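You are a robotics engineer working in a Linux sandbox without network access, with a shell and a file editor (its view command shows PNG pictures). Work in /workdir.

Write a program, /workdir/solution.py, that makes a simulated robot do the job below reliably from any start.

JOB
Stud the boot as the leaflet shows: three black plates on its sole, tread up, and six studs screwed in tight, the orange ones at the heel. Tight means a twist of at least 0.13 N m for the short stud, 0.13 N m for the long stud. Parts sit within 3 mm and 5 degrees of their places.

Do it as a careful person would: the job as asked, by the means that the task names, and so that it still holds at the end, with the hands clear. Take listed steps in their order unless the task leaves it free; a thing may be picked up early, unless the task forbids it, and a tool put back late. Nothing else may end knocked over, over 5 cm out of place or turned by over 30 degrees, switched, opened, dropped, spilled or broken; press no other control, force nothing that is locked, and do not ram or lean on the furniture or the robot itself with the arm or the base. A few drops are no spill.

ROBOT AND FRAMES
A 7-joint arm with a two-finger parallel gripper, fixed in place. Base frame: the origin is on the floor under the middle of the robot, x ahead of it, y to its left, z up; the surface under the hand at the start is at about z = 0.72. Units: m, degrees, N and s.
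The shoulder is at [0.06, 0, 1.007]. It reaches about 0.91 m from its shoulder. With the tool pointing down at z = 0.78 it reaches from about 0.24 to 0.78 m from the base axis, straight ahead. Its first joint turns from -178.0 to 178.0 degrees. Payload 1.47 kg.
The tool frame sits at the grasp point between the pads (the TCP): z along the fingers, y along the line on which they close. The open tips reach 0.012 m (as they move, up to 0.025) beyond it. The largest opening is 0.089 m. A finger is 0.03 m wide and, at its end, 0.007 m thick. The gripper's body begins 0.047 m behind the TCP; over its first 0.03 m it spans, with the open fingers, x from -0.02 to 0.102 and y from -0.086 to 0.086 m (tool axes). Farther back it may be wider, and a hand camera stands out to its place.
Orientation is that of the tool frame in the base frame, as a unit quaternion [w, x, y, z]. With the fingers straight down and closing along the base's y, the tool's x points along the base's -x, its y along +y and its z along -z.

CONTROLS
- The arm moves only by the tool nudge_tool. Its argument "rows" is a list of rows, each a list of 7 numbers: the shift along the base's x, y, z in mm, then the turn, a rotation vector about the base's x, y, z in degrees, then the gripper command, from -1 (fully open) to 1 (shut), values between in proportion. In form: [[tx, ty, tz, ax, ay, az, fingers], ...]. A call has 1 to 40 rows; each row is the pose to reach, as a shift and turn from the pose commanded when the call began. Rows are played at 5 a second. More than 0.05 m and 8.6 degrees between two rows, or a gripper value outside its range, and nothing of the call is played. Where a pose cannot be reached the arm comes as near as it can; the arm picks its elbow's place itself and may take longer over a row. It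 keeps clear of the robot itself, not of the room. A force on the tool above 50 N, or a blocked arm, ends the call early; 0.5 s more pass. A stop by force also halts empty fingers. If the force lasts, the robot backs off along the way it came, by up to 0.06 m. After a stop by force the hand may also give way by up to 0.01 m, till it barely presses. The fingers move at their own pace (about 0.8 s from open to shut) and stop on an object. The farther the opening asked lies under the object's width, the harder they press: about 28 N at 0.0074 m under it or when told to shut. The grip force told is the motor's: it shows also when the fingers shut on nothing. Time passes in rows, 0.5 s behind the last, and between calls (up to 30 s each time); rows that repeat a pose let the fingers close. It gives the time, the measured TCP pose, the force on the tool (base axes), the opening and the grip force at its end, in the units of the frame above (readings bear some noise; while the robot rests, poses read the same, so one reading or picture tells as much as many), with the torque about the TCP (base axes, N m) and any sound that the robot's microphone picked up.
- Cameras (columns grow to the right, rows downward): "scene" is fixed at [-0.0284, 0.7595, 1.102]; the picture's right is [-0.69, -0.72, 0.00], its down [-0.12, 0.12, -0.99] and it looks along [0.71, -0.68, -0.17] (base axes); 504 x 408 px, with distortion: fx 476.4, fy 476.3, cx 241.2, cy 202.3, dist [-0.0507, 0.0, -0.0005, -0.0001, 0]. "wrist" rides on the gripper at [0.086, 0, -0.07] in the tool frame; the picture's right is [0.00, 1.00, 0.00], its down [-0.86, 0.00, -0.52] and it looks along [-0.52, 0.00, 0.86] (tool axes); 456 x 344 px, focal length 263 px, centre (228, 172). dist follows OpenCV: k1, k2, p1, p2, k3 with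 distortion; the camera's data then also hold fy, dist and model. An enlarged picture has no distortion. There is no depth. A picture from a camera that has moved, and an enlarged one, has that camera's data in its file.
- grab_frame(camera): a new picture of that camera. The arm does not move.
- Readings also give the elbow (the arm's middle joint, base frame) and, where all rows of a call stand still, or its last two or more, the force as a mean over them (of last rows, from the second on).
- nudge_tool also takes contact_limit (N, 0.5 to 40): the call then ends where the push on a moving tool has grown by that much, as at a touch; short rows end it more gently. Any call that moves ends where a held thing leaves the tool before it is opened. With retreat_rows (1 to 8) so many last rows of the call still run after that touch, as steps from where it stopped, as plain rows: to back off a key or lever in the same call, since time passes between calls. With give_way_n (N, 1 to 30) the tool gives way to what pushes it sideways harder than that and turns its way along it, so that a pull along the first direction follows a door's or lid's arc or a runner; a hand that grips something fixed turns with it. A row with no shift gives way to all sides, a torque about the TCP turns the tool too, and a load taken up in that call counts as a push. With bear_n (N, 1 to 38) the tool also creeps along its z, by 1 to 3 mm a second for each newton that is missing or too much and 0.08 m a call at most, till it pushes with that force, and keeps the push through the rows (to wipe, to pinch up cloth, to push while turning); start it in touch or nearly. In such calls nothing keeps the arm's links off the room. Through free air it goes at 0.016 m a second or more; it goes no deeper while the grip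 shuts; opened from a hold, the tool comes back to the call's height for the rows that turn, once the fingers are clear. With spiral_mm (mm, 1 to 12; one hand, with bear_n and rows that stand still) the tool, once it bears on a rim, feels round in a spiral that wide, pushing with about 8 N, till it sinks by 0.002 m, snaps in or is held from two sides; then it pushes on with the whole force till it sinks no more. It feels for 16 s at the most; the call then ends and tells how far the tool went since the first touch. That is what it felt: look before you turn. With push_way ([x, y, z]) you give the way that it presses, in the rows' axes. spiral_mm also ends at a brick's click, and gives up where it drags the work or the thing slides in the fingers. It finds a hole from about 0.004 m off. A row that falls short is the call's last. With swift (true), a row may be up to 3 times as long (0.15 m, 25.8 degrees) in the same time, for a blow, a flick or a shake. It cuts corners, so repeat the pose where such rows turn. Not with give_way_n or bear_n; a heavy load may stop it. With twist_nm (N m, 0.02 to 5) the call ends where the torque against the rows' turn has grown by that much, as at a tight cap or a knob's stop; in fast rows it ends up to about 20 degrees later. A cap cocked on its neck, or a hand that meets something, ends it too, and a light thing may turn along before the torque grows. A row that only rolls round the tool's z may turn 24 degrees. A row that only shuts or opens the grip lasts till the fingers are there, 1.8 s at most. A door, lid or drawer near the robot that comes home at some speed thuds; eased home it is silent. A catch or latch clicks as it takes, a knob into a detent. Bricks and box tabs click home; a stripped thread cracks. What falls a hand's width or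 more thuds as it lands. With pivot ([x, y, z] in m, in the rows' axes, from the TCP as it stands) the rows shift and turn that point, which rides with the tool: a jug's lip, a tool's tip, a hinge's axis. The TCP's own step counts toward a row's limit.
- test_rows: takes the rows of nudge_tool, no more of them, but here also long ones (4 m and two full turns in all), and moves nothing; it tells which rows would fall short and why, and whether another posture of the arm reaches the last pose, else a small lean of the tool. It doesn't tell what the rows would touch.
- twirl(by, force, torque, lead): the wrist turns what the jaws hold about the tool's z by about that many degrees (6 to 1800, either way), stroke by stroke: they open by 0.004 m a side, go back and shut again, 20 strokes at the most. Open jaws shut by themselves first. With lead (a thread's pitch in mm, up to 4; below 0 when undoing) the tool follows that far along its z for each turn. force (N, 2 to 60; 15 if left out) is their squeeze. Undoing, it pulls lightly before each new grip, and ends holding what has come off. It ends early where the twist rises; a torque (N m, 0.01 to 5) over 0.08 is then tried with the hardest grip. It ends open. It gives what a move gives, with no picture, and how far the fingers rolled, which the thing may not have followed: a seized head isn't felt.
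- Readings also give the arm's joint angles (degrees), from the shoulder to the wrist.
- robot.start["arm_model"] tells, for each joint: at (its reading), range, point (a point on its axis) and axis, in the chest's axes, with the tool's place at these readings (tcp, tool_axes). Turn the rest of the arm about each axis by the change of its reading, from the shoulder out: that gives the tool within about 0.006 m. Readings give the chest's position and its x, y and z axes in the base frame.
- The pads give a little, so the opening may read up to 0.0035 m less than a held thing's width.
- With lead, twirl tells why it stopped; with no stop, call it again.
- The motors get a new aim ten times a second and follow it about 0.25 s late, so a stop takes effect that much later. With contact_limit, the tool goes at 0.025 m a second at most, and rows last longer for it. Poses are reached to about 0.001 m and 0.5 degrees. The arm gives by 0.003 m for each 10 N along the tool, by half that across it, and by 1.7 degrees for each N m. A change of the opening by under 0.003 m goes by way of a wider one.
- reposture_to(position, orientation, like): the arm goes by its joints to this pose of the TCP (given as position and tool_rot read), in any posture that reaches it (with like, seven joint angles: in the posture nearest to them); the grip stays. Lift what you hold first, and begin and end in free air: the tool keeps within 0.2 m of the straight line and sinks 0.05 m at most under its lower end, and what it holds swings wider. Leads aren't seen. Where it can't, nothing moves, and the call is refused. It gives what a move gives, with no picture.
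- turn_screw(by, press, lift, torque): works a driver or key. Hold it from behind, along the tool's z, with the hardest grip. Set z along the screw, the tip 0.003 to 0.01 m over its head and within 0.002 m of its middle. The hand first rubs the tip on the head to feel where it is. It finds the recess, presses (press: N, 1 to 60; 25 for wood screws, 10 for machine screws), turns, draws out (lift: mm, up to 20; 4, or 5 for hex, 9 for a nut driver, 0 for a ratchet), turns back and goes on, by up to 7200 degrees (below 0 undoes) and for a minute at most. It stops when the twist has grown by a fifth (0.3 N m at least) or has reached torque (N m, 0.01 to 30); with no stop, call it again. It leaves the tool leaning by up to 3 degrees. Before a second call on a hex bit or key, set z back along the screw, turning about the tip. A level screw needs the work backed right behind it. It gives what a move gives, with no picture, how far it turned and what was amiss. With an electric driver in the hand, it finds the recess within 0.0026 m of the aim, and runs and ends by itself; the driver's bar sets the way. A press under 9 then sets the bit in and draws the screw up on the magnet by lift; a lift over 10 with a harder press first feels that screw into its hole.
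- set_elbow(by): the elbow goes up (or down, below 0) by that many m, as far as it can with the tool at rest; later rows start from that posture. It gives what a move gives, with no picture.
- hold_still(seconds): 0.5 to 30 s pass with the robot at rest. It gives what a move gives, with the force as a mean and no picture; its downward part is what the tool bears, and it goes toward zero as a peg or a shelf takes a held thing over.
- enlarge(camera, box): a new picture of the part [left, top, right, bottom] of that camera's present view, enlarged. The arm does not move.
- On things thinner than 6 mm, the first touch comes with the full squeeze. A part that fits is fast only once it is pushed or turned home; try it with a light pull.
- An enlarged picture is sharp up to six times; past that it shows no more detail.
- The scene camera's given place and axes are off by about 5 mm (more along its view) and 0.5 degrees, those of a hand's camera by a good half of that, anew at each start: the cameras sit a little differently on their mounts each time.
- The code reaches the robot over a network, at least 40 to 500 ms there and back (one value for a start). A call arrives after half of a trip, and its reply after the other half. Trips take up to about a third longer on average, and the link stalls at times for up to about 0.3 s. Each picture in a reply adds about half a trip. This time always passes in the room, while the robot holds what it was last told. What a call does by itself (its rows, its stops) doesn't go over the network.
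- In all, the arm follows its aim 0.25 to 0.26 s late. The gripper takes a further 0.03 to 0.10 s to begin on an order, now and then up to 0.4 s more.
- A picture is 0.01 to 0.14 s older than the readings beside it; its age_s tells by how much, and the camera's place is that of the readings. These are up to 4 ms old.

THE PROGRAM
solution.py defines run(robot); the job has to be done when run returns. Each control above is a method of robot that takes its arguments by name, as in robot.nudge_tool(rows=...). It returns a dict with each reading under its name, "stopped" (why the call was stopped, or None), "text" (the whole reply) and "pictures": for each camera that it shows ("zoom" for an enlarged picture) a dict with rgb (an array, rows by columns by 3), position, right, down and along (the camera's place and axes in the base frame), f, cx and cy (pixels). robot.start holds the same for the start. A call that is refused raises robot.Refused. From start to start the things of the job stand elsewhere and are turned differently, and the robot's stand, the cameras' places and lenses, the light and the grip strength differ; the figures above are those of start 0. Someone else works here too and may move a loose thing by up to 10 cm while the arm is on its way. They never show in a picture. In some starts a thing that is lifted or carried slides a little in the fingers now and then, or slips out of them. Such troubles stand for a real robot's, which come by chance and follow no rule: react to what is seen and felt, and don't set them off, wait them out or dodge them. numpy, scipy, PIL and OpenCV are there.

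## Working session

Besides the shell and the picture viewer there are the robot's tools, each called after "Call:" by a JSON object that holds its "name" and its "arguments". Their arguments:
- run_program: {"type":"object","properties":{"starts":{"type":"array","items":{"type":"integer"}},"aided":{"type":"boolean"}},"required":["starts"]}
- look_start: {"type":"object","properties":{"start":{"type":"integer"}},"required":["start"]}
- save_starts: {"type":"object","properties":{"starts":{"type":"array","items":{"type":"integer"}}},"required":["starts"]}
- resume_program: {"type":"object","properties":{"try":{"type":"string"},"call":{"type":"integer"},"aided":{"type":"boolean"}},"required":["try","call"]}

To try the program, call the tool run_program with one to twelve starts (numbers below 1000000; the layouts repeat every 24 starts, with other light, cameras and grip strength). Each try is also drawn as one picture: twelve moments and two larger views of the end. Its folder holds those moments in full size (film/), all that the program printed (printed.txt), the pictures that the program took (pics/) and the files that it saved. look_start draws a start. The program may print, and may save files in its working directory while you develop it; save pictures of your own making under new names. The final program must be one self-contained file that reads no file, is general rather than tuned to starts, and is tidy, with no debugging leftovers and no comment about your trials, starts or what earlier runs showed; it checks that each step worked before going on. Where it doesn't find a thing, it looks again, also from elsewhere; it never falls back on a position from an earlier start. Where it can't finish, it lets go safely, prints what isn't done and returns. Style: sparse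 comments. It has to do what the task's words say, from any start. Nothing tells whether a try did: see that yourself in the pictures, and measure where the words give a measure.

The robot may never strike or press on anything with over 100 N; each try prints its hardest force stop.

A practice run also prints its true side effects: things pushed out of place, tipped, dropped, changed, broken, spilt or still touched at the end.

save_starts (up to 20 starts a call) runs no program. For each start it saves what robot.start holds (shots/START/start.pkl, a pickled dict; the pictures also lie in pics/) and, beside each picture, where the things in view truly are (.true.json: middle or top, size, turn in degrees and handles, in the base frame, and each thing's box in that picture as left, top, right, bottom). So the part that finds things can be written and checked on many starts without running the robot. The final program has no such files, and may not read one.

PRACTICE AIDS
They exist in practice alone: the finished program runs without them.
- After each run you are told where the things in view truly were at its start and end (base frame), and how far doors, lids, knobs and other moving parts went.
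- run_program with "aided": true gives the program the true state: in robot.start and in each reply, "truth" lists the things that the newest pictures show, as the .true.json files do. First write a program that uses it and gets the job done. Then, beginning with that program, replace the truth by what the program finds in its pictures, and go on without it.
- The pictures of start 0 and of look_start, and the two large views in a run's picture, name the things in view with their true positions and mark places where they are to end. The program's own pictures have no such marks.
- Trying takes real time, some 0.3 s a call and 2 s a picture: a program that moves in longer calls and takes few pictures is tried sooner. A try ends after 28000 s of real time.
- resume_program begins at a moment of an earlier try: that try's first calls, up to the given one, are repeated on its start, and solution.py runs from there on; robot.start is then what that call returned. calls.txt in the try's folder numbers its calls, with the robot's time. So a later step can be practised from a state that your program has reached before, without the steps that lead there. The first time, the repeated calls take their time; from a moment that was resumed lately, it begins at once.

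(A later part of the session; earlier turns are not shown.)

```bash
cd /workdir && cat src/d_fit.py src/e_station.py src/f_plan.py
```

```text
EDGE_COST = 0.3


def doubled(normals):
    return np.stack([normals[..., 0] ** 2 - normals[..., 1] ** 2, 2 * normals[..., 0] * normals[..., 1]], -1)


def agreement(view, shape, pose):
    """How much of the model's outline (mm) lies on edges, net of a cost for all of it; and the share that does."""
    _, pixels, normals, lengths = shape.outline(view, pose)
    lengths = lengths * view.shows(pixels) / MM
    across = pixels[:, None] + normals[:, None] * np.array([-1, 0, 1])[:, None] * 0.0002 * view.scale(pose.p)
    match = (view.sample(view.edges(), across) * doubled(normals)[:, None]).sum(-1).max(1)
    return lengths @ (match - EDGE_COST), lengths @ match / max(lengths.sum(), 40)


class Sweep:
    """Scores a model at every shift on a level, from the edges of one picture."""

    BINS = 12

    def __init__(self, view, middle, within, size, step):
        self.view, self.middle, self.step, self.reach = view, middle, step, round(within / step)
        _, points, shows = view.plan(middle, within + size, step)
        field = cv2.GaussianBlur(view.edges(), (0, 0), max(0.5, 0.5 * step * view.scale(middle)))
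        field = view.sample(field, view.pixel(points))
        a = np.arange(self.BINS) * 2 * np.pi / self.BINS
        maps = [cv2.dilate(field @ np.float32([c, s]), np.ones((2, 2))) for c, s in zip(np.cos(a), np.sin(a))]
        maps = (np.array(maps) - EDGE_COST / 2) * shows
        self.count = len(shows)
        self.windows = np.lib.stride_tricks.sliding_window_view(maps, (2 * self.reach + 1,) * 2, (1, 2))

    def scores(self, shape, pose):
        _, pixels, normals, lengths = shape.outline(self.view, pose)
        cells = (self.view.on_level(pixels, self.middle[2]) - self.middle)[:, :2] / self.step
        cells = np.round(cells + 0.5).astype(int) + self.count // 2 - self.reach
        keep = ((cells >= 0) & (cells < self.windows.shape[1])).all(1)
        bins = np.round(np.arctan2(normals[:, 1], normals[:, 0]) / np.pi * self.BINS).astype(int) % self.BINS
        return np.tensordot(lengths[keep].astype(np.float32), self.windows[(bins[keep], *cells[keep].T)], 1)

    def best(self, shape, poses):
        found = []
        for pose in poses:
            scores = self.scores(shape, pose)
            cell = np.unravel_index(scores.argmax(), scores.shape)
            found.append((scores.max(), pose.shifted(np.append(np.subtract(cell, self.reach) * self.step, 0))))
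        return sorted(found, key=lambda f: -f[0])


def refine(view, shape, pose, axes, slack):
    """Draws the model onto the picture's edges. `slack` is the doubt in mm and degrees along and about `axes`."""
    start, x, scale = pose, np.zeros(6), view.scale(pose.p)
    for reach in (1.5, 1.0, 0.7, 0.5, 0.4):
        points, pixels, normals, lengths = shape.outline(view, pose)
        offsets = np.linspace(-1, 1, 25) * max(reach * MM * scale, 1.5)
        across = pixels[:, None] + normals[:, None] * offsets[:, None]
        match = (view.sample(view.edges(), across) * doubled(normals)[:, None]).sum(-1).clip(0)
        pull = match ** 4 * np.exp(-2 * np.linspace(-1, 1, 25) ** 2) + 1e-12
        error = pull @ offsets / pull.sum(1) / scale / MM
        weight = match.max(1) ** 2 * lengths / MM * view.shows(pixels) / (1 + (3 * error / reach) ** 2) / 0.6 ** 2
        world, middle = pose @ points, pose @ shape.middle
        moves = [a * MM + 0 * world for a in axes.T] + [np.radians(np.cross(a, world - middle)) for a in axes.T]
        J = np.stack([((view.pixel(world + m) - pixels) * normals).sum(1) for m in moves], 1) / scale / MM
        prior = 1 / np.square(slack)
        x += np.linalg.solve(J.T * weight @ J + np.diag(prior), J.T @ (weight * error) - prior * x)
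        pose = start.turned(axes @ x[3:], start @ shape.middle).shifted(axes @ x[:3] * MM)
    return pose


def find_in_hand(view, shape, expected, downs):
    """The pose of a held part, or None. It may have slid between the pads in one of the directions `downs`."""
    stud, middle, side = isinstance(shape, Stud), expected @ shape.middle, view.tool.R[:, 1]
    across = unit(np.cross(side, middle - view.camera.p))
    axes = np.stack([across, side, np.cross(across, side)], 1)
    rolled = [expected.turned(expected.R[:, 2] * roll) for roll in ((0, -30, -15, 15) if stud else (0,))]
    depth, spin = (0.05, 5) if stud else (2, 1)

    def score(pose):
        return agreement(view, shape, pose)[0]

    def best_of(tips, shifts, tip_slack):
        starts = [start.turned(side * tip, middle).shifted(across * shift * MM)
                  for start in rolled for tip in tips for shift in shifts]
        slack = [3, 0.3, depth, 0.7, tip_slack, spin]
        fit = max((refine(view, shape, start, axes, slack) for start in sorted(starts, key=score)[-3:]), key=score)
        return fit if stud else refine(view, shape, fit, axes, slack)

    square, tipped = best_of([0], np.arange(-6, 6.1, 0.5), 1.5), best_of(range(-24, 25, 8), range(-10, 11), 6)
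    pose = tipped if score(tipped) > 1.15 * score(square) + 3 else square
    if agreement(view, shape, pose)[1] < 0.5:
        return None
    if stud:
        # A stud is too small to show its distance: a clear shift is a slide downward, a slight one is sideways.
        seen = (pose @ shape.middle - middle) @ across
        way = max((down - side * (down @ side) for down in downs), key=lambda down: seen * down @ across)
        if abs(seen) < 0.0007 or np.sign(seen) * way @ across < 0.3:
            way = view.tool.R[:, 0]
        pose = pose.shifted(seen * (way / (way @ across) - across))
    return pose
NEAREST = 0.24


@dataclass(eq=False)
class Sighting:
    shape: Shape
    pose: Pose
    eye: np.ndarray = None

    @property
    def middle(self):
        return self.pose @ self.shape.middle

    @property
    def tilt(self):
        return angle(self.pose.R[:, 2], Z)


def box_distance(points, boxes):
    """Signed distance from each point to each box."""
    beyond = np.abs(points[..., None, :] - boxes.mean(1)) - np.diff(boxes, axis=1)[:, 0] / 2
    return np.linalg.norm(beyond.clip(0), axis=-1) + beyond.max(-1).clip(max=0)


class Station:
    """What stands on the table, as boxes in the boot's frame."""

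    BOOT = np.array([((-0.052, -0.11, 0.025), (0.052, 0.142, SOLE)),
                     ((-0.042, -0.128, 0.115), (0.038, -0.11, SOLE)),
                     ((-0.03, -0.141, 0.125), (0.026, -0.128, SOLE)),
                     ((-0.059, 0.04, 0.025), (0.059, 0.066, SOLE + 0.002))])
    LAST = np.array([((-0.06, -0.126, 0), (0.06, 0.13, 0.025))])
    RISERS = np.array([((x - 0.013, y - 0.025, 0), (x + 0.013, y + 0.025, RISER))
                       for x, y in ((-0.075, 0.24), (0.005, 0.2445), (0.085, 0.238))])
    LEAFLET = np.array([((0.15 + 0.4 * z, 0.02, z), (0.4, 0.56, z + 0.04)) for z in np.arange(0, 0.27, 0.04)])
    ROOM = np.array([((-0.4, -1.2, 0), (0.5, -0.465, 0.065)),
                     ((0.34, -1.2, 0), (0.6, 0.6, 1.2)),
                     ((0.17, -1.2, 0.6), (0.6, 0.6, 1.2))])

    def __init__(self, boot):
        self.boot, self.parts = boot, []
        self.block = boot @ Pose(BLOCK.place + MAT * Z, np.eye(3))

    def box_of(self, shape, pose):
        points = (self.boot.inv() @ pose) @ shape.hull
        return np.array([points.min(0), points.max(0)])

    def floors(self):
        return np.array([((-0.42, -1.2, -0.1), (0.5, 0.6, 0)), ((*-BOARD, 0), (*BOARD, MAT)),
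                         self.box_of(BLOCK, self.block), *self.LAST, *self.RISERS])

    def obstacles(self, but=None):
        parts = [self.box_of(part.shape, part.pose) for part in self.parts if part is not but]
        return np.concatenate([self.floors(), self.BOOT, self.LEAFLET, self.ROOM, np.reshape(parts, (-1, 2, 3))])

    def holes(self):
        return self.block @ np.c_[BLOCK.holes, np.full(6, BLOCK.top)]

    def seat(self, plate):
        return self.boot @ Pose(plate.place + SOLE * Z, np.eye(3))

    def level(self, height):
        return self.boot.p[2] + height

    def bears(self, shape, pose, level):
        """Whether a part with this pose would rest on that level, and not in something or in the air."""
        points = (self.boot.inv() @ pose) @ shape.hull
        if level > self.level(SOLE - 0.01):
            return box_distance(points.mean(0) * [1, 1, 0] + SOLE * Z, self.BOOT).min() < MM
        if isinstance(shape, Stud) and abs(level - self.level(BLOCK_TOP - SHANK)) < MM:
            return pose.R[2, 2] > 0.95 and np.linalg.norm(self.holes() - pose.p, axis=1).min() < 0.003
        gap = box_distance(points, self.floors()).min()
        return -0.002 < gap < (0.001 if isinstance(shape, Stud) else RISER - MAT + MM)

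    def levels(self, shape, near):
        if near[2] > self.level(SOLE - 0.05):
            return self.level(np.array([SOLE, PLATE_TOP]))
        return self.level(np.array([0, MAT, BLOCK_TOP, BLOCK_TOP - SHANK if isinstance(shape, Stud) else RISER]))


def orange_share(view, shape, pose):
    body = shape.hull[shape.hull[:, 2] > 0] * [0.6, 0.6, 0.9]
    pixels = view.pixel(pose @ body)
    red, green, _ = view.sample(view.rgb, pixels).T
    shown = view.shows(pixels)
    return ((red > 1.55 * green + 5) & shown).sum() / max(shown.sum(), 1)


def identify(view, station, shapes, near, within, earlier=None):
    """The part that rests near a point, or None. An earlier sighting helps to tell on which level."""
    size = max(np.linalg.norm(shape.hull - shape.middle, axis=1).max() for shape in shapes)
    sweep = Sweep(view, near, within, 1.3 * size, 0.0005 if size < 0.02 else 0.001)
    guesses = []
    for shape in shapes:
        for group in shape.rests():
            for score, pose in sweep.best(shape, [Pose(near - R @ shape.middle, R) for R in group])[:2]:
                if not isinstance(shape, Stud) or shape.orange == (orange_share(view, shape, pose) > 0.4):
                    guesses.append((score, shape, pose))
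    best = 0, None
    for _, shape, guess in sorted(guesses, key=lambda g: -g[0])[:4]:
        pixel = view.pixel(guess @ shape.middle)
        for level in station.levels(shape, near):
            height = (shape.resting(near, guess.R, level) @ shape.middle)[2]
            pose = shape.resting(view.on_level(pixel, height), guess.R, level)
            pose = refine(view, shape, pose, np.eye(3), [2, 2, 0.1, 0.5, 0.5, 6])
            score, share = agreement(view, shape, pose)
            if share < 0.55 or score < 30 or not station.bears(shape, pose, level):
                continue
            if earlier is not None and earlier.eye is not None:
                off_ray = np.cross(pose @ shape.middle - earlier.eye, unit(earlier.middle - earlier.eye))
                score -= 3 * min(np.linalg.norm(off_ray) / MM, 6)
            if score > best[0]:
                best = score, Sighting(shape, pose, view.camera.p)
    return best[1]


def peaks(strength, points, apart, least):
    tops = np.argwhere((strength >= cv2.dilate(strength, np.ones((apart, apart)))) & (strength > least))
    return [points[i, j] for i, j in sorted(tops, key=lambda top: -strength[tuple(top)])]


def open_ground(view, station, height):
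    """A plan of the table in the boot's axes, and where nothing hides it."""
    view.hide(station.boot, station.BOOT + [[-0.004], [0.004]])
    rgb, points, shows = view.plan(view.on_level(view.centre, station.level(height)), 0.34, 0.002, station.boot.R)
    beyond = np.concatenate([station.LEAFLET[:1], station.ROOM[:2]])
    local = station.boot.inv() @ points
    return rgb, points, shows & (box_distance(local, beyond).min(-1) > 0) & (points[..., 0] > NEAREST)


def stud_spots(view, station):
    """Places that differ from their surroundings on all four sides."""
    rgb, points, shows = open_ground(view, station, MAT + 0.008)
    image = np.log(rgb + 25)
    differences = []
    for axis in (0, 1):
        around = median_filter(image, size=np.roll([11, 1, 1], axis))
        differences += [np.linalg.norm(image - np.roll(around, shift, axis), axis=2) for shift in (-13, 13)]
    odd = np.minimum(np.min(differences, 0), 0.5) * cv2.erode(shows.astype(np.uint8), np.ones((3, 3)))
    return peaks(cv2.GaussianBlur(odd.astype(np.float32), (0, 0), 2.5) * shows, points, 9, 0.1)


def plate_spots(view, station):
    """Dark places as wide as a plate."""
    rgb, points, shows = open_ground(view, station, RISER + 0.004)
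    light = rgb.max(2)
    shows &= box_distance(station.boot.inv() @ points, station.LAST)[..., 0] > 0.006
    dark = (light < 0.6 * np.median(light[shows])) & shows
    return peaks(cv2.GaussianBlur(dark.astype(np.float32), (0, 0), 7) * shows, points, 21, 0.35)
class Chain:
    """The arm's kinematics, for one posture or a stack of them."""

    def __init__(self, start):
        model, chest = start["arm_model"], Pose(np.array(start["chest position"]), np.transpose(start["chest axes"]))
        self.at, self.limits = np.array(model["at"]), np.array(model["range"])
        self.points, self.axes = chest @ model["point"], unit(model["axis"]) @ chest.R.T
        self.tool = chest @ Pose(np.array(model["tcp"]), np.transpose(model["tool_axes"]))
        self.cross = np.cross(np.eye(3), self.axes[:, None])

    def forward(self, q):
        """The tool's pose, and a point on each joint's axis with its direction."""
        a = np.radians(q - self.at)[..., None, None]
        turns = np.eye(3) + np.sin(a) * self.cross + (1 - np.cos(a)) * (self.cross @ self.cross)
        link, points, axes = Pose(np.zeros(3), np.eye(3)), [], []
        for Q, point, axis in zip(np.moveaxis(turns, -3, 0), self.points, self.axes):
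            link = link @ Pose(point - Q @ point, Q)
            points.append(link @ point)
            axes.append(link.R @ axis)
        return link @ self.tool, np.stack(points, -2), np.stack(axes, -2)

    def converge(self, q, goal, steps, moving=1.0):
        """Damped least squares toward the goal; returns the posture and whether it got there."""
        for _ in range(steps):
            tool, points, axes = self.forward(q)
            error = np.concatenate([goal.p - tool.p, 0.3 * np.radians(turn_of(goal.R @ tool.inv().R))], -1)
            JT = np.concatenate([np.cross(axes, tool.p[..., None, :] - points), 0.3 * axes], -1) * np.c_[moving]
            gram = np.swapaxes(JT, -1, -2) @ JT + 1e-4 * np.eye(6)
            dq = np.degrees(JT @ np.linalg.solve(gram, error[..., None]))[..., 0]
            q = q + dq / np.maximum(1, np.abs(dq).max(-1, keepdims=True) / 20)
        return q, np.abs(error).max(-1) < 0.0005

    def postures(self, goals):
        """For each goal the easiest posture with the elbow up, and its strain."""
        wrists = goals @ (-0.25 * Z)
        best, least = np.zeros((len(wrists), 7)), np.full(len(wrists), np.inf)
        for roll, bend in ((0, 80), (80, 60), (-80, 60), (0, -40)):
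            q = np.tile([0.0, 10, 0, 90, roll, bend, 0], (len(wrists), 1))
            q[:, 0] = bearing(wrists - self.points[0])
            q[:, 6] = bearing((self.forward(q)[0].inv().R @ goals.R)[..., 0])
            q, there = self.converge(q, goals, 20, [1, 1, 0, 1, 1, 1, 1])
            q = wrap(q)
            strain = np.where(there, self.strain(q), np.inf)
            best[strain < least] = q[strain < least]
            least = np.minimum(strain, least)
        return best, least

    def strain(self, q):
        """Grows near a straight elbow, a straight wrist or a joint's end; infinite where the arm shouldn't be."""
        spare = np.minimum(q - self.limits[:, 0], self.limits[:, 1] - q).min(-1)
        room = np.stack([q[..., 3] - 34, np.abs(q[..., 5]) - 14, 140 - q[..., 5], 152 - q[..., 3], spare - 4], -1)
        strain = np.square((1 - room / 18).clip(0)).sum(-1) + 0.3 * (q[..., 5] < 0) + np.abs(q[..., 4]) / 300
        return np.where(room.min(-1) > 0, strain, np.inf)


def separation(frames, boxes, obstacles):
    """For each frame, how far its boxes at least stay from the obstacles."""
    own = np.swapaxes(frames.R, 1, 2)
    fixed = np.broadcast_to(np.eye(3), own.shape)
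    axes = np.concatenate([fixed, own, unit(np.cross(fixed[:, :, None], own[:, None]).reshape(-1, 9, 3))], 1)
    axes, local = axes.astype(np.float32), (axes @ frames.R).astype(np.float32)
    middles, halves = (np.float32(v.T) for v in (obstacles.mean(1), np.diff(obstacles, axis=1)[:, 0] / 2))
    offset, reach = axes @ middles - axes @ np.float32(frames.p[..., None]), np.abs(axes) @ halves
    least = np.full(len(axes), np.inf)
    for low, high in np.float32(boxes):
        gaps = np.abs(offset - local @ (high + low)[:, None] / 2) - reach - np.abs(local) @ (high - low)[:, None] / 2
        least = np.minimum(least, gaps.max(1).min(1))
    return least


@dataclass(eq=False)
class Approach:
    """A way in to a pose: the posture to start from, and the poses from there to the goal."""

    posture: np.ndarray
    standoff: Pose
    above: Pose
    goal: Pose


class Planner:
    EXITS = ((0, 8, 0), (-6, 6, 0), (6, 6, 0), (0, 14, -14), (0, 18, 0), (-10, 18, -8), (10, 18, -8), (0, 32, -14))

    def __init__(self, chain, station):
        self.chain, self.station, self.failed = chain, station, []

    def clearance(self, q, tools, boxes, obstacles):
        to_boot, points = self.station.boot.inv(), self.chain.forward(q)[1]
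        forearm = points[:, 5, None] + np.linspace(0, 0.8, 6)[:, None] * (points[:, 3] - points[:, 5])[:, None]
        arm = box_distance(to_boot @ forearm, obstacles).min((1, 2)) - 0.06
        return np.minimum(arm, separation(to_boot @ tools, boxes, obstacles))

    def ranked(self, tools, costs, boxes, obstacles, margin, now, most=150):
        """The reachable ones of these poses, best first, as (index, posture, cost)."""
        for pose in self.failed:
            alike = (np.linalg.norm(tools.p - pose.p, axis=1) < 0.015) & ((tools.R * pose.R).sum((1, 2)) > 2.9)
            costs = costs + 3 * alike
        order = np.argsort(costs)[:np.isfinite(costs).sum()]
        if len(order):
            order = order[separation(self.station.boot.inv() @ tools[order], boxes, obstacles) > margin][:most]
        if not len(order):
            return []
        q, strain = self.chain.postures(tools[order])
        far = np.abs(q - now).max(1)
        total = costs[order] + 2 * strain + far / 400 + np.clip(far / 20 - 0.5, 0, 1)
        total[self.clearance(q, tools[order], boxes, obstacles) <= margin] = np.inf
        return [(order[k], q[k], total[k]) for k in np.argsort(total) if np.isfinite(total[k])]

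    def approach(self, goal, posture, boxes, obstacles, distance):
        """A clear, straight way down to the goal from free air, or None."""
        above, best = goal.shifted(0.012 * Z), (0.009, None)
        away = unit((goal.p - self.station.boot.p) * [1, 1, 0])
        for way in (Z, -goal.R[:, 2], Z + 0.5 * away, Z - 0.5 * heading(bearing(goal.p))):
            path = above.shifted(np.linspace(0, distance - 0.012, 6)[:, None] * unit(way))
            q, postures = posture, []
            for k in range(6):
                q, there = self.chain.converge(q, path[k], 4)
                postures.append(q)
            if there and np.isfinite(self.chain.strain(np.array(postures))).all():
                room = self.clearance(np.array(postures), path, boxes, obstacles)
                if room.min() > 0.0005 and room[-1] > best[0] + 0.001:
                    best = room[-1], Approach(q, path[-1], above, goal)
                if best[0] > 0.015:
                    break
        return best[1]

    def route(self, start, end, boxes):
        """Postures to pass through so that the arm clears everything on its way, or None."""
        obstacles = self.station.obstacles()

        def room(q):
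            return self.clearance(q, self.chain.forward(q)[0], boxes, obstacles)

        def clear(a, b):
            q = np.linspace(a, b, 3 + int(np.abs(b - a) @ [2, 2, 1, 1.5, 0.7, 0.7, 0.3] / 2))
            p = self.chain.forward(q)[0].p
            stray = np.linalg.norm(p - np.linspace(p[0], p[-1], len(p)), axis=1).max()
            gaps = room(q)
            from_ends = np.minimum(*(np.linalg.norm(p - p[k], axis=1) * 0.15 + gaps[k] - 0.003 for k in (0, -1)))
            return (stray < 0.17 and p[:, 2].min() > p[[0, -1], 2].min() - 0.04
                    and (gaps > np.minimum(from_ends, 0.02)).all())

        def exits(q):
            near = q + np.array([[swing, -rise, 0, -fold, 0, 0, 0] for swing, rise, fold in self.EXITS])
            return [stop for stop, gap in zip(near, room(near)) if gap > 0.025 and clear(q, stop)]

        def length(legs):
            return np.linalg.norm(np.diff(self.chain.forward(np.array(legs))[0].p, axis=0), axis=1).sum() + 0.1 * len(legs)

        if clear(start, end):
            return [end]
        out, back = exits(start), exits(end)
        middles = [(start + end) / 2 - [0, rise, 0, 0, 0, 0, 0] for rise in (10, 20, 35, 50)]
        options = [[stop] for stop in out + back + middles] + [[a, b] for a in out for b in back]
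        options += [[a, middle, b] for a in out[:3] for middle in middles[1:] for b in back[:3]]
        for legs in sorted(([start, *stops, end] for stops in options), key=length):
            if all(map(clear, legs, legs[1:])):
                return legs[1:]
        return None
```

```bash
cd /workdir && cat src/g_grips.py src/h_arm.py src/z_dev.py
```

```text
def pad_places(shape):
    """Where pads can press: closing directions, width, middle, half size of the contact patch, and a rating."""
    if isinstance(shape, Slab):
        return [([axis], 2 * half, shape.middle, (0.011, 0.003), rating)
                for axis, half, rating in ((Y, shape.half[1], 1.0), (X, shape.half[0], 0.7)) if half < 0.042]
    return [(heading([0, 60, 120]), 2 * HEX_FLAT, HEX_HEIGHT / 2 * Z, (0.004, 0.0036), 1.0),
            (heading([30, 90, 150]), 2.31 * HEX_FLAT, HEX_HEIGHT / 2 * Z, (0, 0.0036), 0.7),
            ([Z], shape.top + SHANK, shape.middle, (0, 0.001), 0.45)]


def grips_for(part):
    """Yields sets of grips from above: width, the part's poses in the tool frame, their hold, their direction."""
    up = part.pose.R[2]
    for closings, width, middle, patch, rating in pad_places(part.shape):
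        axes, patches = [], []
        for closing in closings:
            upright = X if closing[2] else Z
            spread = np.array([a * patch[0] * np.cross(closing, upright) + b * patch[1] * upright
                               for a, b in itertools.product(np.linspace(-1, 1, 5), repeat=2)])
            for z in turn(np.outer(np.arange(0, 360, 5), closing)) @ -upright:
                if z @ up < -0.55 and abs(closing @ up) < 0.45:
                    axes += [[np.cross(y, z), y, z] for y in (closing, -closing)]
                    patches += [spread, spread]
        if not axes:
            continue
        places = np.array([[x * MM, 0, tip_reach(width) - depth * MM]
                           for x in range(-14, 15, 2) for depth in np.arange(-3.5, 8)])
        direction, place = np.indices((len(axes), len(places))).reshape(2, -1)
        x, _, z = np.moveaxis(places[place, None] + (patches @ np.swapaxes(axes, 1, 2))[direction], -1, 0)
        hold = np.minimum((0.015 - np.abs(x)) / 0.002, np.sqrt((tip_reach(width) - z).clip(0) / 0.004))
        hold = hold.clip(0, 1).mean(1)
        hold = np.sqrt(hold) if isinstance(part.shape, Slab) else hold
        direction, place, hold = (v[hold > 0.35] for v in (direction, place, hold))
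        R = np.array(axes)[direction]
        yield width, Pose(places[place] - R @ middle, R), rating * hold.clip(max=0.8), direction


def slant(grip):
    """The angle between the part's z and the way back up the fingers, positive toward the camera."""
    return np.degrees(np.arctan2(grip.R[..., 0, 2], -grip.R[..., 2, 2]))


def lowest(points, lean):
    """The height of the lowest of these tool-frame points when the hand leans so."""
    a = np.radians(lean)[..., None]
    return (points[..., 0] * np.sin(a) - points[..., 2] * np.cos(a)).min(-1)


def finger_height(width, lean):
    return lowest(corners(hand_boxes(width)[0]), lean)


def ready_to_screw(grip, slack=0.0):
    """Whether a stud sits square in the middle of the fingertips, gripped across its flats."""
    proud = grip.p[..., 2] - tip_reach(2 * HEX_FLAT)
    return ((np.abs(grip.p[..., 0]) < 0.0003 + slack * MM) & (np.abs(slant(grip)) < 0.5 + 2 * slack)
            & (proud > (0.7 - slack) * MM) & (proud < (2.3 + 3.2 * slack) * MM)
            & (np.abs(wrap(6 * bearing(grip.R[..., 1, :]))) < 6 + 60 * slack))


def into_hole(grip, width, steepest=74):
    """Standing a stud in a hole: the hand's lean, the height of the stud's origin over the rim, and a cost."""
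    lean = np.clip(slant(grip), -35, steepest)
    left = np.radians(np.abs(slant(grip) - lean))
    height = np.maximum(HEX_FLAT * np.sin(left) + 0.0002,
                        lowest(grip.p[..., None, :], lean) - finger_height(width, lean) + 0.0008)
    depth = SHANK * np.cos(left) - height
    possible = (depth > 0.0018) & (np.abs(grip.R[..., 1, 2]) < 0.1)
    return lean, height, np.where(possible, (SHANK - depth) / 0.003 + np.abs(lean) / 150, np.inf)


def onto_ground(shape, grip, width):
    """Laying a part down: the hand's lean, the TCP's height over the ground, and a cost."""
    rest = shape.lying * np.sign(slant(grip))
    lean = np.where(np.abs(grip.R[..., 1, 2]) > 0.9, 0.0, np.clip(slant(grip) - rest, -40, 55))
    left = np.abs(np.degrees(np.arccos(lowest(grip.R[..., None, :, 2], lean).clip(-1, 1))) - shape.lying)
    part = lowest(grip.p[..., None, :] + shape.hull[::3] @ grip.inv().R, lean)
    height = -np.minimum(part - 0.0003, finger_height(width, lean) - 0.001)
    return lean, height, (height + part) / 0.003 + left / 15 + np.abs(lean) / 60


def short_of_sole(grip, width):
    """How far a plate is still above the sole when the fingertips can go no lower."""
    return (lowest(grip.p[..., None, :], slant(grip)) - finger_height(width, slant(grip)) + 0.0008).clip(0)


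def outlook(shape, grips, width):
    """The cost of what has to follow each grip."""
    if isinstance(shape, Slab):
        short = short_of_sole(grips, width)
        return np.where(short < 0.003, np.abs(grips.p[:, 0]) / 0.03 + np.abs(short - 0.0022) / 0.003, np.inf)
    return np.min([np.where(ready_to_screw(grips), 0, np.inf), 5 + into_hole(grips, width)[2],
                   10 + onto_ground(shape, grips, width)[2]], 0)


@dataclass(eq=False)
class Grasp:
    """How to take a part: its pose in the tool frame, its width, the fingers' play and the way in."""

    shape: Shape
    grip: Pose
    width: float
    play: float = 0.0
    way: Approach = None
    cost: float = 0.0
    setbacks: int = 0

    def boxes(self):
        """The hand with the part in it."""
        points = self.grip @ self.shape.hull
        return np.concatenate([hand_boxes(self.width), [[points.min(0), points.max(0)]]])


def plan_grasp(planner, part, now):
    """The best way to take a part, or None."""
    options, sets = [], list(grips_for(part))
    for play, doubt, penalty in ((0.0045, 0.0015, 0), (0.002, 0, 2.5)):
        obstacles = planner.station.obstacles(but=part) + doubt * np.array([[-1, -1, 0], [1, 1, 0]])
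        close = obstacles[box_distance(planner.station.boot.inv() @ part.middle, obstacles) < 0.07]
        for width, grips, hold, direction in sets:
            tools, boxes = part.pose @ grips.inv(), hand_boxes(width, min(play, (FULL_OPEN - width) / 2))
            costs = outlook(part.shape, grips, width) + penalty + 5 * (0.8 - hold) + 4 * (1 + tools.R[:, 2, 2])
            costs[separation(planner.station.boot.inv() @ tools, boxes[:2], close) < 0.0009] = np.inf
            order = np.argsort(costs)
            best = order[np.unique(direction[order], return_index=True)[1]]
            options += [(cost, Grasp(part.shape, grips[best[k]], width, play, None, cost), q, boxes, obstacles)
                        for k, q, cost in planner.ranked(tools[best], costs[best], boxes, obstacles, 0.0008, now)]
    for _, grasp, q, boxes, obstacles in sorted(options, key=lambda option: option[0])[:40]:
        grasp.way = planner.approach(part.pose @ grasp.grip.inv(), q, boxes, obstacles, 0.05)
        if grasp.way and (isinstance(part.shape, Stud) or plan_seat(planner, grasp, q, part)):
            return grasp
    return None


def plan_release(planner, grasp, tools, costs, now, but=None, distance=0.04):
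    """The best way in to one of these poses, with room to open the fingers there."""
    boxes, obstacles = hand_boxes(grasp.width, min(0.003, (FULL_OPEN - grasp.width) / 2)), planner.station.obstacles(but)
    for k, q, _ in planner.ranked(tools, costs, boxes, obstacles, 0.0002, now)[:12]:
        way = planner.approach(tools[k], q, boxes, obstacles, distance)
        if way:
            return way
    return None


def plan_seat(planner, grasp, now, but=None):
    seat = planner.station.seat(grasp.shape).shifted(short_of_sole(grasp.grip, grasp.width) * Z)
    tools = stacked([twin @ grasp.grip.inv() for twin in grasp.shape.twins(seat)])
    return plan_release(planner, grasp, tools, np.zeros(len(tools.p)), now, but)


def plan_socket(planner, grasp, socket, now):
    R = hand(bearing(socket) + np.array([0, -30, 30, -60, 60]))
    tools = Pose(socket + SHANK * Z - R @ grasp.grip.p, R)
    return plan_release(planner, grasp, tools, np.arange(5.0), now, distance=0.03)


def free_room(station, spots):
    """How far each spot lies from the nearest loose part."""
    return np.min([np.linalg.norm(spots - part.middle, axis=-1) for part in station.parts] + [1 + 0 * spots[..., 0]], 0)


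def plan_hole(planner, grasp, now):
    hole, yaw = np.indices((len(HOLES), 24)).reshape(2, -1)
    holes = planner.station.holes()[hole]
    costs = 10 * np.hypot(*holes.T[:2]) + np.where(free_room(planner.station, holes) > 0.027, 0, np.inf)
    for steepest in (74, 70, 66):
        lean, height, cost = into_hole(grasp.grip, grasp.width, steepest)
        if np.isfinite(cost):
            R = hand(15.0 * yaw, lean)
            axis = R @ grasp.grip.R[:, 2]
            origins = holes + axis * ((height / axis[:, 2] + SHANK) / 2)[:, None] * [1, 1, 0] + height * Z
            way = plan_release(planner, grasp, Pose(origins - R @ grasp.grip.p, R), costs, now)
            if way:
                return way
    return None


def plan_ground(planner, grasp, here, now):
    """A way to lay a part down in the open, on the robot's side of the boot."""
    station = planner.station
    lean, height, _ = onto_ground(grasp.shape, grasp.grip, grasp.width)
    spots = station.boot @ np.array([[-0.21, y, 0] for y in np.arange(-0.32, 0.33, 0.08)])
    spot, yaw = np.indices((len(spots), 24)).reshape(2, -1)
    R, spots = hand(15.0 * yaw, lean), spots[spot]
    tools = Pose(spots - (R @ (grasp.grip @ grasp.shape.middle)) * [1, 1, 0] + height * Z, R)
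    inward = -(R @ grasp.grip.R[:, 2] * unit(spots * [1, 1, 0])).sum(1)
    costs = 5 * np.linalg.norm(spots - here, axis=1) + inward + np.where(free_room(station, spots) > 0.075, 0, np.inf)
    return plan_release(planner, grasp, tools, costs, now)
class Arm:
    """The robot's controls. Rows are relative to the commanded pose, so that pose is kept as `aim`."""

    def __init__(self, robot):
        self.robot, self.opening = robot, FULL_OPEN
        self.read(robot.start)
        self.aim, picture = self.tool, robot.start["pictures"]["wrist"]
        u, _, v = np.linalg.svd(np.stack([picture[k] for k in ("right", "down", "along")], 1))
        self.eye = self.tool.inv() @ Pose(np.array(picture["position"]), u @ v)
        self.wide = View(picture, self.tool, self.width, self.eye)

    def read(self, reply):
        self.tool = Pose(np.array(reply["position"]), Rotation.from_quat(np.roll(reply["tool_rot"], -1)).as_matrix())
        self.q, self.width = np.array(reply["joint angles"]), reply["gripper_width"]
        self.stopped = reply["stopped"] or ""
        note(self, reply)  # DEV

    def play(self, rows, **options):
        fingers = 1 - 2 * float(self.opening) / FULL_OPEN
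        self.read(self.robot.nudge_tool(rows=[[*map(float, row), fingers] for row in rows], **options))

    def move(self, goal, step=0.015, rest=2, **limits):
        """Goes straight to a pose; returns whether it got there unhindered."""
        row = np.r_[(goal.p - self.aim.p) / MM, turn_of(goal.R @ self.aim.R.T)]
        distance, degrees = self.aim.gap(goal)
        count = int(np.clip(np.ceil(max(distance / step, degrees / 6)), 1, 36))
        self.play([row * min(k / count, 1) for k in range(1, count + rest + 1)], **limits)
        there = not self.stopped and self.tool.gap(goal)[0] < 0.005
        self.aim = goal if there else self.tool
        return there

    def shift(self, by, **options):
        return self.move(self.aim.shifted(by), **options)

    def settle(self, goal, **limits):
        """Goes to a pose and works off the error that friction in the joints leaves."""
        there = self.move(goal, **limits)
        for _ in range(3):
            distance, degrees = self.tool.gap(goal)
            if not there or (distance < 0.0006 and degrees < 0.5):
                break
            there = self.move(self.aim.turned(0.6 * turn_of(goal.R @ self.tool.R.T))
                              .shifted(0.6 * (goal.p - self.tool.p)), rest=1, **limits)
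        log("   settle", ((self.tool.p - goal.p) / MM).round(1), round(self.tool.gap(goal)[1], 2))  # DEV
        return there

    def feel_round(self, push):
        """Bears down and feels in a spiral for the way in."""
        self.play(np.zeros((3, 6)), bear_n=push, spiral_mm=2.5, push_way=[0, 0, -1])
        self.aim = self.tool

    def grip(self, opening):
        self.opening = min(opening, FULL_OPEN)
        self.move(self.aim)

    def reposture(self, pose, like):
        """Goes by the joints; returns whether the robot found a way."""
        quaternion = np.roll(Rotation.from_matrix(pose.R).as_quat(), 1)
        try:
            self.read(self.robot.reposture_to(position=pose.p.tolist(), orientation=quaternion.tolist(),
                                              like=like.tolist()))
        except self.robot.Refused:
            log("   REFUSED", self.q.round(), like.round())  # DEV
            self.stopped = ""
            return False
        self.aim = self.tool if self.stopped else pose
        if np.abs(self.q - like).max() > 10: log("   posture off", like.round(), self.q)  # DEV
        return not self.stopped

    def twirl(self, **options):
        """Turns what the fingers hold; returns how far they rolled."""
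        reply = self.robot.twirl(**options)
        self.read(reply)
        log("   twirl", options["by"], [self.reply.get(k) for k in ("fingers rolled", "strokes", "position", "moment", "gripper_width")])  # DEV
        self.aim, self.opening = self.tool, self.width
        return reply["fingers rolled"]

    def look(self, point=None, radius=0.0):
        """A picture of everything, or an enlarged one of what lies round a point."""
        if point is None:
            picture = self.robot.grab_frame(camera="wrist")["pictures"]["wrist"]
        else:
            wide = self.wide
            wide.camera = self.tool @ self.eye
            size = wide.size * np.clip(2 * radius * wide.scale(point) / wide.size[1], 1 / 6, 1)
            corner = np.clip(wide.pixel(point) - size / 2, 0, wide.size - size)
            box = np.r_[corner, corner + size].round().astype(int).tolist()
            picture = self.robot.enlarge(camera="wrist", box=box)["pictures"]["zoom"]
        view = View(picture, self.tool, self.width, self.eye)
        dump(view, picture, self)  # DEV
        return view

    def viewing(self, point, R, distance, slope=(0.0, -0.16)):
        """Tool poses with axes R from which the camera sees a point at this distance and slope off its axis."""
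        return Pose(point - R @ (self.eye @ (distance * unit([*slope, 1]))), R)
import pickle as _pk, time as _tm
_T0 = _tm.time(); _N = [0]; _ARM = [None]
np.set_printoptions(precision=4, suppress=True, linewidth=200, legacy="1.25")
def log(*a):
    with open("log.txt", "a") as f: _print(f"[{_ARM[0].reply['time_s'] if _ARM[0] else 0:6.0f} #{_N[0]}]", *a, file=f)
_print = print
def print(*a):
    log(*a); _print(*a, flush=True)
def rel(job, p): return ((job.station.boot.inv() @ p) / MM).round(1)
def dump(view, picture, arm):
    _ARM[0] = arm; _N[0] += 1
    pic = dict(picture); pic["rgb"] = cv2.imencode(".png", picture["rgb"])[1]
    _pk.dump(dict(pic=pic, p=arm.tool.p, R=arm.tool.R, w=arm.width, eye=(arm.eye.p, arm.eye.R), truth=arm.reply.get("truth")), open(f"v{_N[0]:03d}.pkl", "wb"))
def note(arm, reply):
    arm.reply = reply; _ARM[0] = arm
    if arm.stopped: log("   stopped:", arm.stopped[:70].replace("the force on the tool changed by as much as was ask", "TOUCH"), reply.get("ft_force"))
    if "sound" in reply["text"]: log("   sound:", [l for l in reply["text"].splitlines() if "sound" in l])
    if reply["time_s"] > _CAP[0]: raise SystemExit("dev time cap")
_CAP = [3300]
```

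```bash
cd /workdir && cat src/i_job.py
```

```text
TIGHT = 0.2
PITCH = 1.0
VANTAGES = np.array([[x, y, MAT] for x, y in (
    (-0.02, -0.28), (-0.16, -0.26), (-0.02, 0.26), (-0.2, 0.0), (0.14, -0.05), (-0.2, 0.28), (0.1, -0.33))])
# Views of the sockets: yaw, lean, distance, and the slope at which the camera sees them.
SOCKET_VIEWS = ((0, 25, 0.19, (0, -0.16)), (0, 31, 0.26, (0.3, -0.3)), (0, 31, 0.26, (-0.3, -0.3)),
                (0, 0, 0.18, (0, -0.16)), (95, 0, 0.2, (0, -0.25)), (45, 15, 0.2, (0, -0.25)),
                (-45, 15, 0.2, (0, -0.25)), (-95, 0, 0.2, (0, -0.25)))


class Job:
    def __init__(self, robot):
        self.arm, self.chain, self.refused = Arm(robot), Chain(robot.start), robot.Refused
        self.station = self.planner = self.held = self.way = self.down = None
        self.calibrated, self.fitted, self.lost_at = False, {}, {}

    # Getting about

    def boxes(self):
        return self.held.boxes() if self.held else hand_boxes(self.arm.width)

    def swing_to(self, posture, pose=None, splits=2):
        """Goes to a posture by the joints, in shorter legs where the robot finds no way."""
        there = self.arm.reposture(pose or self.chain.forward(posture)[0], posture)
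        self.check_hold()
        if there or self.arm.stopped or not splits:
            return there
        halfway = (self.arm.q + posture) / 2
        return self.swing_to(halfway, None, splits - 1) and self.swing_to(posture, pose, splits - 1)

    def travel(self, posture, pose):
        """Goes through free air to a pose; where there is no way, it first draws farther back."""
        arm = self.arm
        self.back_out()
        for _ in range(3):
            stops = self.planner.route(arm.q, posture, self.boxes())
            if stops and all(map(self.swing_to, stops[:-1])) and self.swing_to(posture, pose):
                arm.move(pose, rest=1)
                return
            away = self.planner.approach(arm.tool, arm.q, self.boxes(), self.station.obstacles(), 0.07)
            log("   no way", arm.q.round(), posture.round(), bool(stops), bool(away))  # DEV
            arm.move(away.standoff if away else arm.aim.shifted(0.03 * Z), contact_limit=8)
        raise Failed("there is no clear way")

    def travel_to(self, way):
        self.planner.failed.append(way.goal)
        self.travel(way.posture, way.standoff)
        self.planner.failed.pop()

    def back_out(self):
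        """Leaves a work pose the way the hand came."""
        way, self.way = self.way, None
        if way:
            self.arm.shift(max(way.above.p[2] - self.arm.tool.p[2], 0.004) * Z, step=0.006, rest=0)
            self.arm.move(way.standoff)

    def come_near(self, way):
        self.way = way
        if self.arm.aim.gap(way.standoff)[0] > 0.002:
            self.arm.move(way.standoff, rest=0)
        return self.arm.move(way.above, rest=0, contact_limit=8)

    def go_in(self, way, short):
        """Comes to rest `short` above the goal."""
        near = way.goal.shifted(short * Z)
        if self.come_near(way):
            self.arm.settle(near, step=0.004, contact_limit=5)
        self.check_hold()
        if self.arm.tool.gap(near)[0] > 0.0025:
            self.planner.failed.append(way.goal)
            raise Failed("the hand met something on its way in")

    def stands_at(self, way):
        distance, degrees = self.arm.tool.gap(way.standoff)
        return distance < 0.025 and degrees < 12

    def view_from(self, tools, costs):
        """Goes to the best of these poses that can be reached; returns whether there is one."""
        options = self.planner.ranked(tools, costs, self.boxes(), self.station.obstacles(), 0.015, self.arm.q)
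        for k, posture, _ in options[:2]:
            with contextlib.suppress(Failed):
                self.travel(posture, tools[k])
                return True
        return False

    def look_down_at(self, point, distance):
        yaw, lean = np.array(list(itertools.product((0, -25, 25), (31, 40, 50, 60))), float).T
        tools = self.arm.viewing(point, hand(bearing(point) / 2 + yaw, lean), distance)
        return self.view_from(tools, np.abs(yaw) / 20 + lean / 8)

    # Finding things

    def set_station(self, boot):
        self.station = Station(boot)
        self.planner = Planner(self.chain, self.station)

    def find_station(self):
        for x, y, z in ((0.4, 0.08, 1.2), (0.36, -0.1, 1.24), (0.36, 0.26, 1.24), (0.28, 0.08, 1.28)):
            pose = Pose(np.array([[x, y, z]]), hand(np.zeros(1), 40))
            self.arm.reposture(pose[0], self.chain.postures(pose)[0][0])
            self.arm.move(self.arm.aim, rest=1)
            board, whole = find_board(self.arm.look())
            if whole:
                break
        else:
            raise Failed("the board was not found")
        self.set_station(board if board.R[0, 0] > 0 else board.turned(180 * Z))
        middle, boot = board.p + RING * Z, None
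        for distance in (0.28, 0.22, 0.34):
            if not boot and self.look_down_at(middle, distance):
                boot = find_boot(self.arm.look(middle, 0.11), self.station.boot)
        if not boot:
            raise Failed("the boot's sockets were not found")
        self.set_station(boot)
        middle, views = (boot @ SOCKETS).mean(0), []
        for yaw, lean, distance, slope in SOCKET_VIEWS:
            if self.view_from(self.arm.viewing(middle, hand([yaw], lean), distance, slope), np.zeros(1)):
                views.append(self.arm.look(middle, 0.115 if abs(yaw) > 30 else 0.09))
        self.arm.eye, boot = calibrate(views, self.arm.eye, boot)
        log("boot", boot.p.round(4), bearing(boot.R[:, 0]).round(2), len(views))  # DEV
        self.set_station(boot)
        self.measure_block()
        self.calibrated = True

    def measure_block(self):
        block = self.station.block
        if self.look_down_at(block.p, 0.22):
            view = self.arm.look(block.p, 0.1)
            pose = refine(view, BLOCK, block, np.eye(3), [2, 2, 0.1, 0.1, 0.1, 1])
            log("block", ((pose.p - block.p) / MM).round(1), np.round(agreement(view, BLOCK, pose), 2))  # DEV
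            if agreement(view, BLOCK, pose)[1] > 0.6:
                self.station.block = pose

    def loose(self, shape):
        return [part for part in self.station.parts if part.shape is shape and part not in self.fitted.values()]

    def inspect(self, shapes, near, within, earlier=None):
        """Looks closely at a place and notes the part that rests there."""
        radius = within + (0.02 if isinstance(shapes[0], Stud) else 0.05)
        seen = identify(self.arm.look(near, radius), self.station, shapes, near, within, earlier)
        log("  inspect", rel(self, near), seen and (seen.shape.name, round(seen.tilt), rel(self, seen.middle), round(bearing(seen.pose.R[:, 0]))))  # DEV
        if earlier:
            self.station.parts.remove(earlier)
        if seen and not any(part.shape is seen.shape and np.linalg.norm(part.middle - seen.middle) < 0.012
                            for part in self.station.parts):
            self.station.parts.append(seen)
            return seen
        return None

    def search(self, shape):
        """Looks from one place after another until a loose part of this shape is known."""
        studs = isinstance(shape, Stud)
        shapes, total, spots, size = ((LONG, SHORT), 6, stud_spots, 0.018) if studs else (PLATES, 3, plate_spots, 0.025)
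        places = self.station.boot @ VANTAGES
        likely = self.lost_at.pop(shape, places[0 if studs else 2])
        self.back_out()
        self.arm.grip(FULL_OPEN)

        def known():
            return [part for part in self.station.parts if part.shape in shapes]

        for visit, place in enumerate(sorted(places, key=lambda p: np.linalg.norm(p - likely))):
            if self.look_down_at(place, 0.38):
                for spot in spots(self.arm.look(), self.station)[:12]:
                    if len(known()) < total and all(np.linalg.norm(spot - p.middle) > size for p in known()):
                        self.inspect(shapes, spot, size)
            if self.loose(shape) and (visit or len(known()) >= total):
                return
        if self.look_down_at(self.station.boot @ (SOLE * Z), 0.25):
            for x, y in itertools.product((-0.025, 0.025), np.arange(-0.125, 0.13, 0.05)):
                if not self.loose(shape):
                    self.inspect([shape], self.station.boot @ np.array([x, y, PLATE_TOP + 0.005]), 0.028)
        if not self.loose(shape):
            self.station.parts = list(self.fitted.values())
            raise Failed(f"no {shape.name} was found", 4)

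    # Taking and carrying

    def check_hold(self):
        if self.held and self.arm.width < self.held.width - 0.006:
            shape, self.held = self.held.shape, None
            self.lost_at[shape] = self.arm.tool.p
            raise Failed(f"the {shape.name} slipped out")

    def take(self, shape):
        """Picks up a part of this shape."""
        part, fresh = None, False
        for _ in range(6):
            if not self.loose(shape):
                self.search(shape)
            plans = [(plan_grasp(self.planner, p, self.arm.q), p) for p in ([part] if part else self.loose(shape))]
            plans = [plan for plan in plans if plan[0]]
            if not plans:
                self.station.parts = [p for p in self.station.parts if p not in self.loose(shape)]
                raise Failed(f"no {shape.name} can be gripped", 3)
            grasp, part = min(plans, key=lambda plan: plan[0].cost)
            log(f" grasp {shape.name} t{part.tilt:.0f}", rel(self, part.middle), f"cost {grasp.cost:.1f} w{grasp.width / MM:.0f} play {grasp.play / MM} slant {slant(grasp.grip):.0f} lean {angle(grasp.way.goal.R[:, 2], -Z):.0f} z {(grasp.grip.p[2] - tip_reach(grasp.width)) / MM:.1f}", grasp.way.posture.round())  # DEV
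            if fresh and self.stands_at(grasp.way):
                return self.close_on(part, grasp)
            self.back_out()
            self.arm.grip(grasp.width + 2 * grasp.play)
            self.travel_to(grasp.way)
            self.lost_at[shape] = part.middle
            part, fresh = self.inspect([shape], part.middle, 0.012, part), True
        raise Failed(f"the {shape.name} could not be lined up", 3)

    def close_on(self, part, grasp):
        arm = self.arm
        if abs(arm.opening - min(grasp.width + 2 * grasp.play, FULL_OPEN)) > MM:
            arm.grip(grasp.width + 2 * grasp.play)
        self.station.parts.remove(part)
        self.go_in(grasp.way, 0.002)
        arm.shift(-0.002 * Z, contact_limit=5)
        grasp.grip = grasp.grip.shifted((arm.tool.inv() @ part.pose.p - grasp.grip.p) * [1, 0, 1])
        arm.grip(0)
        log("   at grasp", ((arm.tool.p - grasp.way.goal.p) / MM).round(1), "width", arm.width)  # DEV
        if abs(arm.width - grasp.width) > 0.004:
            arm.grip(grasp.width + 2 * grasp.play)
            raise Failed(f"the fingers did not close on the {part.shape.name}")
        self.held, self.down = grasp, -arm.tool.R[2]
        self.back_out()
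        self.see_grip()

    def see_grip(self):
        """Sees how the part now sits in the fingers."""
        self.check_hold()
        held, tool = self.held, self.arm.tool
        expected = tool @ held.grip
        view = self.arm.look(expected @ held.shape.middle, 0.022 if isinstance(held.shape, Stud) else 0.05)
        pose = find_in_hand(view, held.shape, expected, (-Z, tool.R @ self.down))
        log("  in hand", pose and (((tool.inv() @ pose).p - held.grip.p) / MM).round(1), pose and turn_of((tool.inv() @ pose).R @ held.grip.R.T).round(1), pose and np.round(agreement(view, held.shape, pose), 2), self.arm.width)  # DEV
        self.down = -tool.R[2]
        if pose:
            held.grip = tool.inv() @ pose
        else:
            held.setbacks += 1

    def carry(self, choose):
        """Carries the part to the place that `choose` plans for its grip, and does what it says there."""
        for tries in range(6):
            action, way = choose() if self.held.setbacks < 3 else self.interim()
            log(" carry", action.__name__, rel(self, way.goal.p), round(angle(way.goal.R[:, 2], -Z)), way.posture.round())  # DEV
            if tries and self.stands_at(way):
                return action(way)
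            self.travel_to(way)
            self.see_grip()
        raise Failed(f"the {self.held.shape.name} keeps sliding in the fingers")

    def let_go(self, play):
        """Opens and backs out; returns the part's shape and where it was left."""
        held, self.held = self.held, None
        middle = self.lost_at[held.shape] = self.arm.tool @ (held.grip @ held.shape.middle)
        self.arm.grip(held.width + 2 * play)
        self.back_out()
        return held.shape, middle

    def lower_into(self, way, depth, push):
        """Lowers the part by `depth` into its place, feeling round if it meets a rim; returns whether it went in."""
        inside = way.goal.p[2] + max(0.35 * depth, 0.001)
        self.go_in(way, depth + 0.0015)
        self.arm.shift(-(depth + 0.002) * Z, step=0.0015, rest=1, contact_limit=push)
        log("   lowered", ((self.arm.tool.p - way.goal.p) / MM).round(1), "of", round(depth / MM, 1))  # DEV
        self.check_hold()
        if self.arm.tool.p[2] > inside:
            self.arm.feel_round(push - 2)
            log("   felt", ((self.arm.tool.p - way.goal.p) / MM).round(1))  # DEV
            self.check_hold()
        return self.arm.tool.p[2] < inside

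    # Putting down

    def interim(self):
        """A place from which the part can be taken with a better grip."""
        held = self.held
        way = isinstance(held.shape, Stud) and held.setbacks < 4 and plan_hole(self.planner, held, self.arm.q)
        if way:
            return self.stand_in_hole, way
        way = plan_ground(self.planner, held, self.arm.tool.p, self.arm.q)
        if way:
            return self.lay_down, way
        raise Failed(f"there is no place for the {held.shape.name}")

    def stand_in_hole(self, way):
        foot = ((way.goal @ self.held.grip) @ self.held.shape.hull)[:, 2].min()
        if not self.lower_into(way, self.station.holes()[0, 2] - foot, 7):
            raise Failed("the stud does not enter the block")
        shape, middle = self.let_go(0.0035)
        self.inspect([shape], middle, 0.015)

    def lay_down(self, way):
        if self.come_near(way):
            self.arm.move(way.goal.shifted(-MM * Z), step=0.0015, contact_limit=3)
        self.check_hold()
        shape, middle = self.let_go(0.005)
        self.inspect([shape], middle, 0.02)

    # The steps

    def seated(self, plate):
        seat = self.station.seat(plate)
        view = self.arm.look(seat.p, 0.05)
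        pose = refine(view, plate, seat, np.eye(3), [1.5, 1.5, 1.5, 2, 2, 2])
        distance, degrees = pose.gap(seat)
        log("  seated?", plate.name, ((pose.p - seat.p) / MM).round(1), turn_of(pose.R @ seat.R.T).round(1), np.round(agreement(view, plate, pose), 2))  # DEV
        return agreement(view, plate, pose)[1] > 0.55 and distance < 0.0025 and degrees < 4

    def note_fitted(self, step, shape, pose):
        self.fitted[step] = Sighting(shape, pose)
        self.station.parts.append(self.fitted[step])

    def fit_plate(self, plate):
        place = self.station.seat(plate)

        def seat(way):
            if not self.lower_into(way, RING - SOLE + MM - short_of_sole(self.held.grip, self.held.width), 10):
                raise Failed(f"the {plate.name} does not go over its sockets")
            self.let_go(0.003)
            if not self.seated(plate):
                self.inspect([plate], place @ plate.middle, 0.03)
                raise Failed(f"the {plate.name} does not lie flat on the sole")
            self.note_fitted(plate, plate, place)

        def choose():
            way = plan_seat(self.planner, self.held, self.arm.q)
            return (seat, way) if way else self.interim()

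        if not self.held:
            self.take(plate)
        self.carry(choose)

    def stud_height(self, shape, socket):
        """How far the stud in a socket stands proud of its plate, or None if none stands there."""
        view = self.arm.look(socket + 0.008 * Z, 0.025)

        def score(pose):
            return agreement(view, shape, pose)[0]

        starts = [Pose(socket + height * MM * Z, turn(roll * Z)) for height in range(8) for roll in range(0, 60, 10)]
        pose = max((refine(view, shape, start, np.eye(3), [0.15, 0.15, 2, 0.5, 0.5, 8])
                    for start in sorted(starts, key=score)[-4:]), key=score)
        log("  stud", ((pose.p - socket) / MM).round(1), np.round(agreement(view, shape, pose), 2))  # DEV
        return pose.p[2] - socket[2] if agreement(view, shape, pose)[1] > 0.5 else None

    def tighten(self, shape, socket):
        """Turns a stud that stands in its socket; returns whether it went down and resists the full torque."""
        arm, height = self.arm, SHANK - MM
        for stage in range(8):
            rolled = arm.twirl(by=600, lead=PITCH, torque=TIGHT)
            if arm.width < 2 * HEX_FLAT:
                raise Failed(f"the {shape.name} fell out of its socket")
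            seen = self.stud_height(shape, socket)
            height = height - rolled / 360 * PITCH * MM if seen is None else seen
            if stage and "torque" in arm.stopped and rolled < 45:
                return height < 0.0015
            # Fingertips that brush the plate's tread feel like a tight stud, so they are kept well above it.
            centred = socket + (max(height, 0.001) + 0.0045 + tip_reach(2 * HEX_FLAT)) * Z
            arm.settle(Pose(centred, hand(bearing(arm.tool.R[:, 0]))), contact_limit=5)
        return False

    def fit_stud(self, index):
        arm, shape = self.arm, LONG if index < 2 else SHORT
        socket = self.station.boot @ (SOCKETS[index] + (PLATE_TOP - RING) * Z)

        def screw(way):
            self.go_in(way, 0.0035)
            arm.move(arm.aim.shifted((way.goal.p[2] - arm.tool.p[2] - 0.0025) * Z), 0.001, 1, contact_limit=3)
            log("   touch", ((arm.tool.p - way.goal.p) / MM).round(1))  # DEV
            self.check_hold()
            held, self.held, self.lost_at[shape] = self.held, None, socket
            if not self.tighten(shape, socket):
                arm.twirl(by=-1800, lead=-PITCH)
                arm.grip(0)
                held.grip = Pose((tip_reach(held.width) + 0.004) * Z, held.grip.R)
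                self.held, held.setbacks = held, 2
                raise Failed(f"the {shape.name} did not screw in", 2)
            self.back_out()
            self.note_fitted(index, shape, Pose(socket, np.eye(3)))

        def choose():
            way = ready_to_screw(self.held.grip, 1.0) and plan_socket(self.planner, self.held, socket, arm.q)
            return (screw, way) if way else self.interim()

        if not self.held:
            self.take(shape)
        self.carry(choose)

    def do(self, step, done, patience=24):
        """Repeats a step until it is done; troubles use up the patience."""
        while not done():
            patience -= 1
            try:
                step()
            except (Failed, self.refused) as trouble:
                print("Trouble:", trouble)
                patience -= getattr(trouble, "weight", 1)
                self.back_out()
                if self.held:
                    self.held.setbacks += 1
            if patience <= 0 and not done():
                raise Failed("too many attempts")

    def work(self):
        self.do(self.find_station, lambda: self.calibrated, 6)
        for plate in PLATES:
            self.do(lambda: self.fit_plate(plate), lambda: plate in self.fitted)
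        for index in range(len(SOCKETS)):
            self.do(lambda: self.fit_stud(index), lambda: index in self.fitted)

    def finish(self):
        """Leaves the hand empty and clear of the work."""
        with contextlib.suppress(Failed, self.refused):
            if self.held:
                self.held.setbacks = 4
                self.carry(self.interim)
        if self.held:
            self.arm.shift(-0.4 * Z, contact_limit=4)
            self.let_go(0.005)
            self.arm.shift(0.08 * Z)
        if self.station:
            self.look_down_at(self.station.boot @ (SOLE * Z), 0.3)


def run(robot):
    job = Job(robot)
    try:
        job.work()
        print("The boot is studded.")
    except (Failed, robot.Refused) as trouble:
        print("Not done:", trouble)
    job.finish()
```

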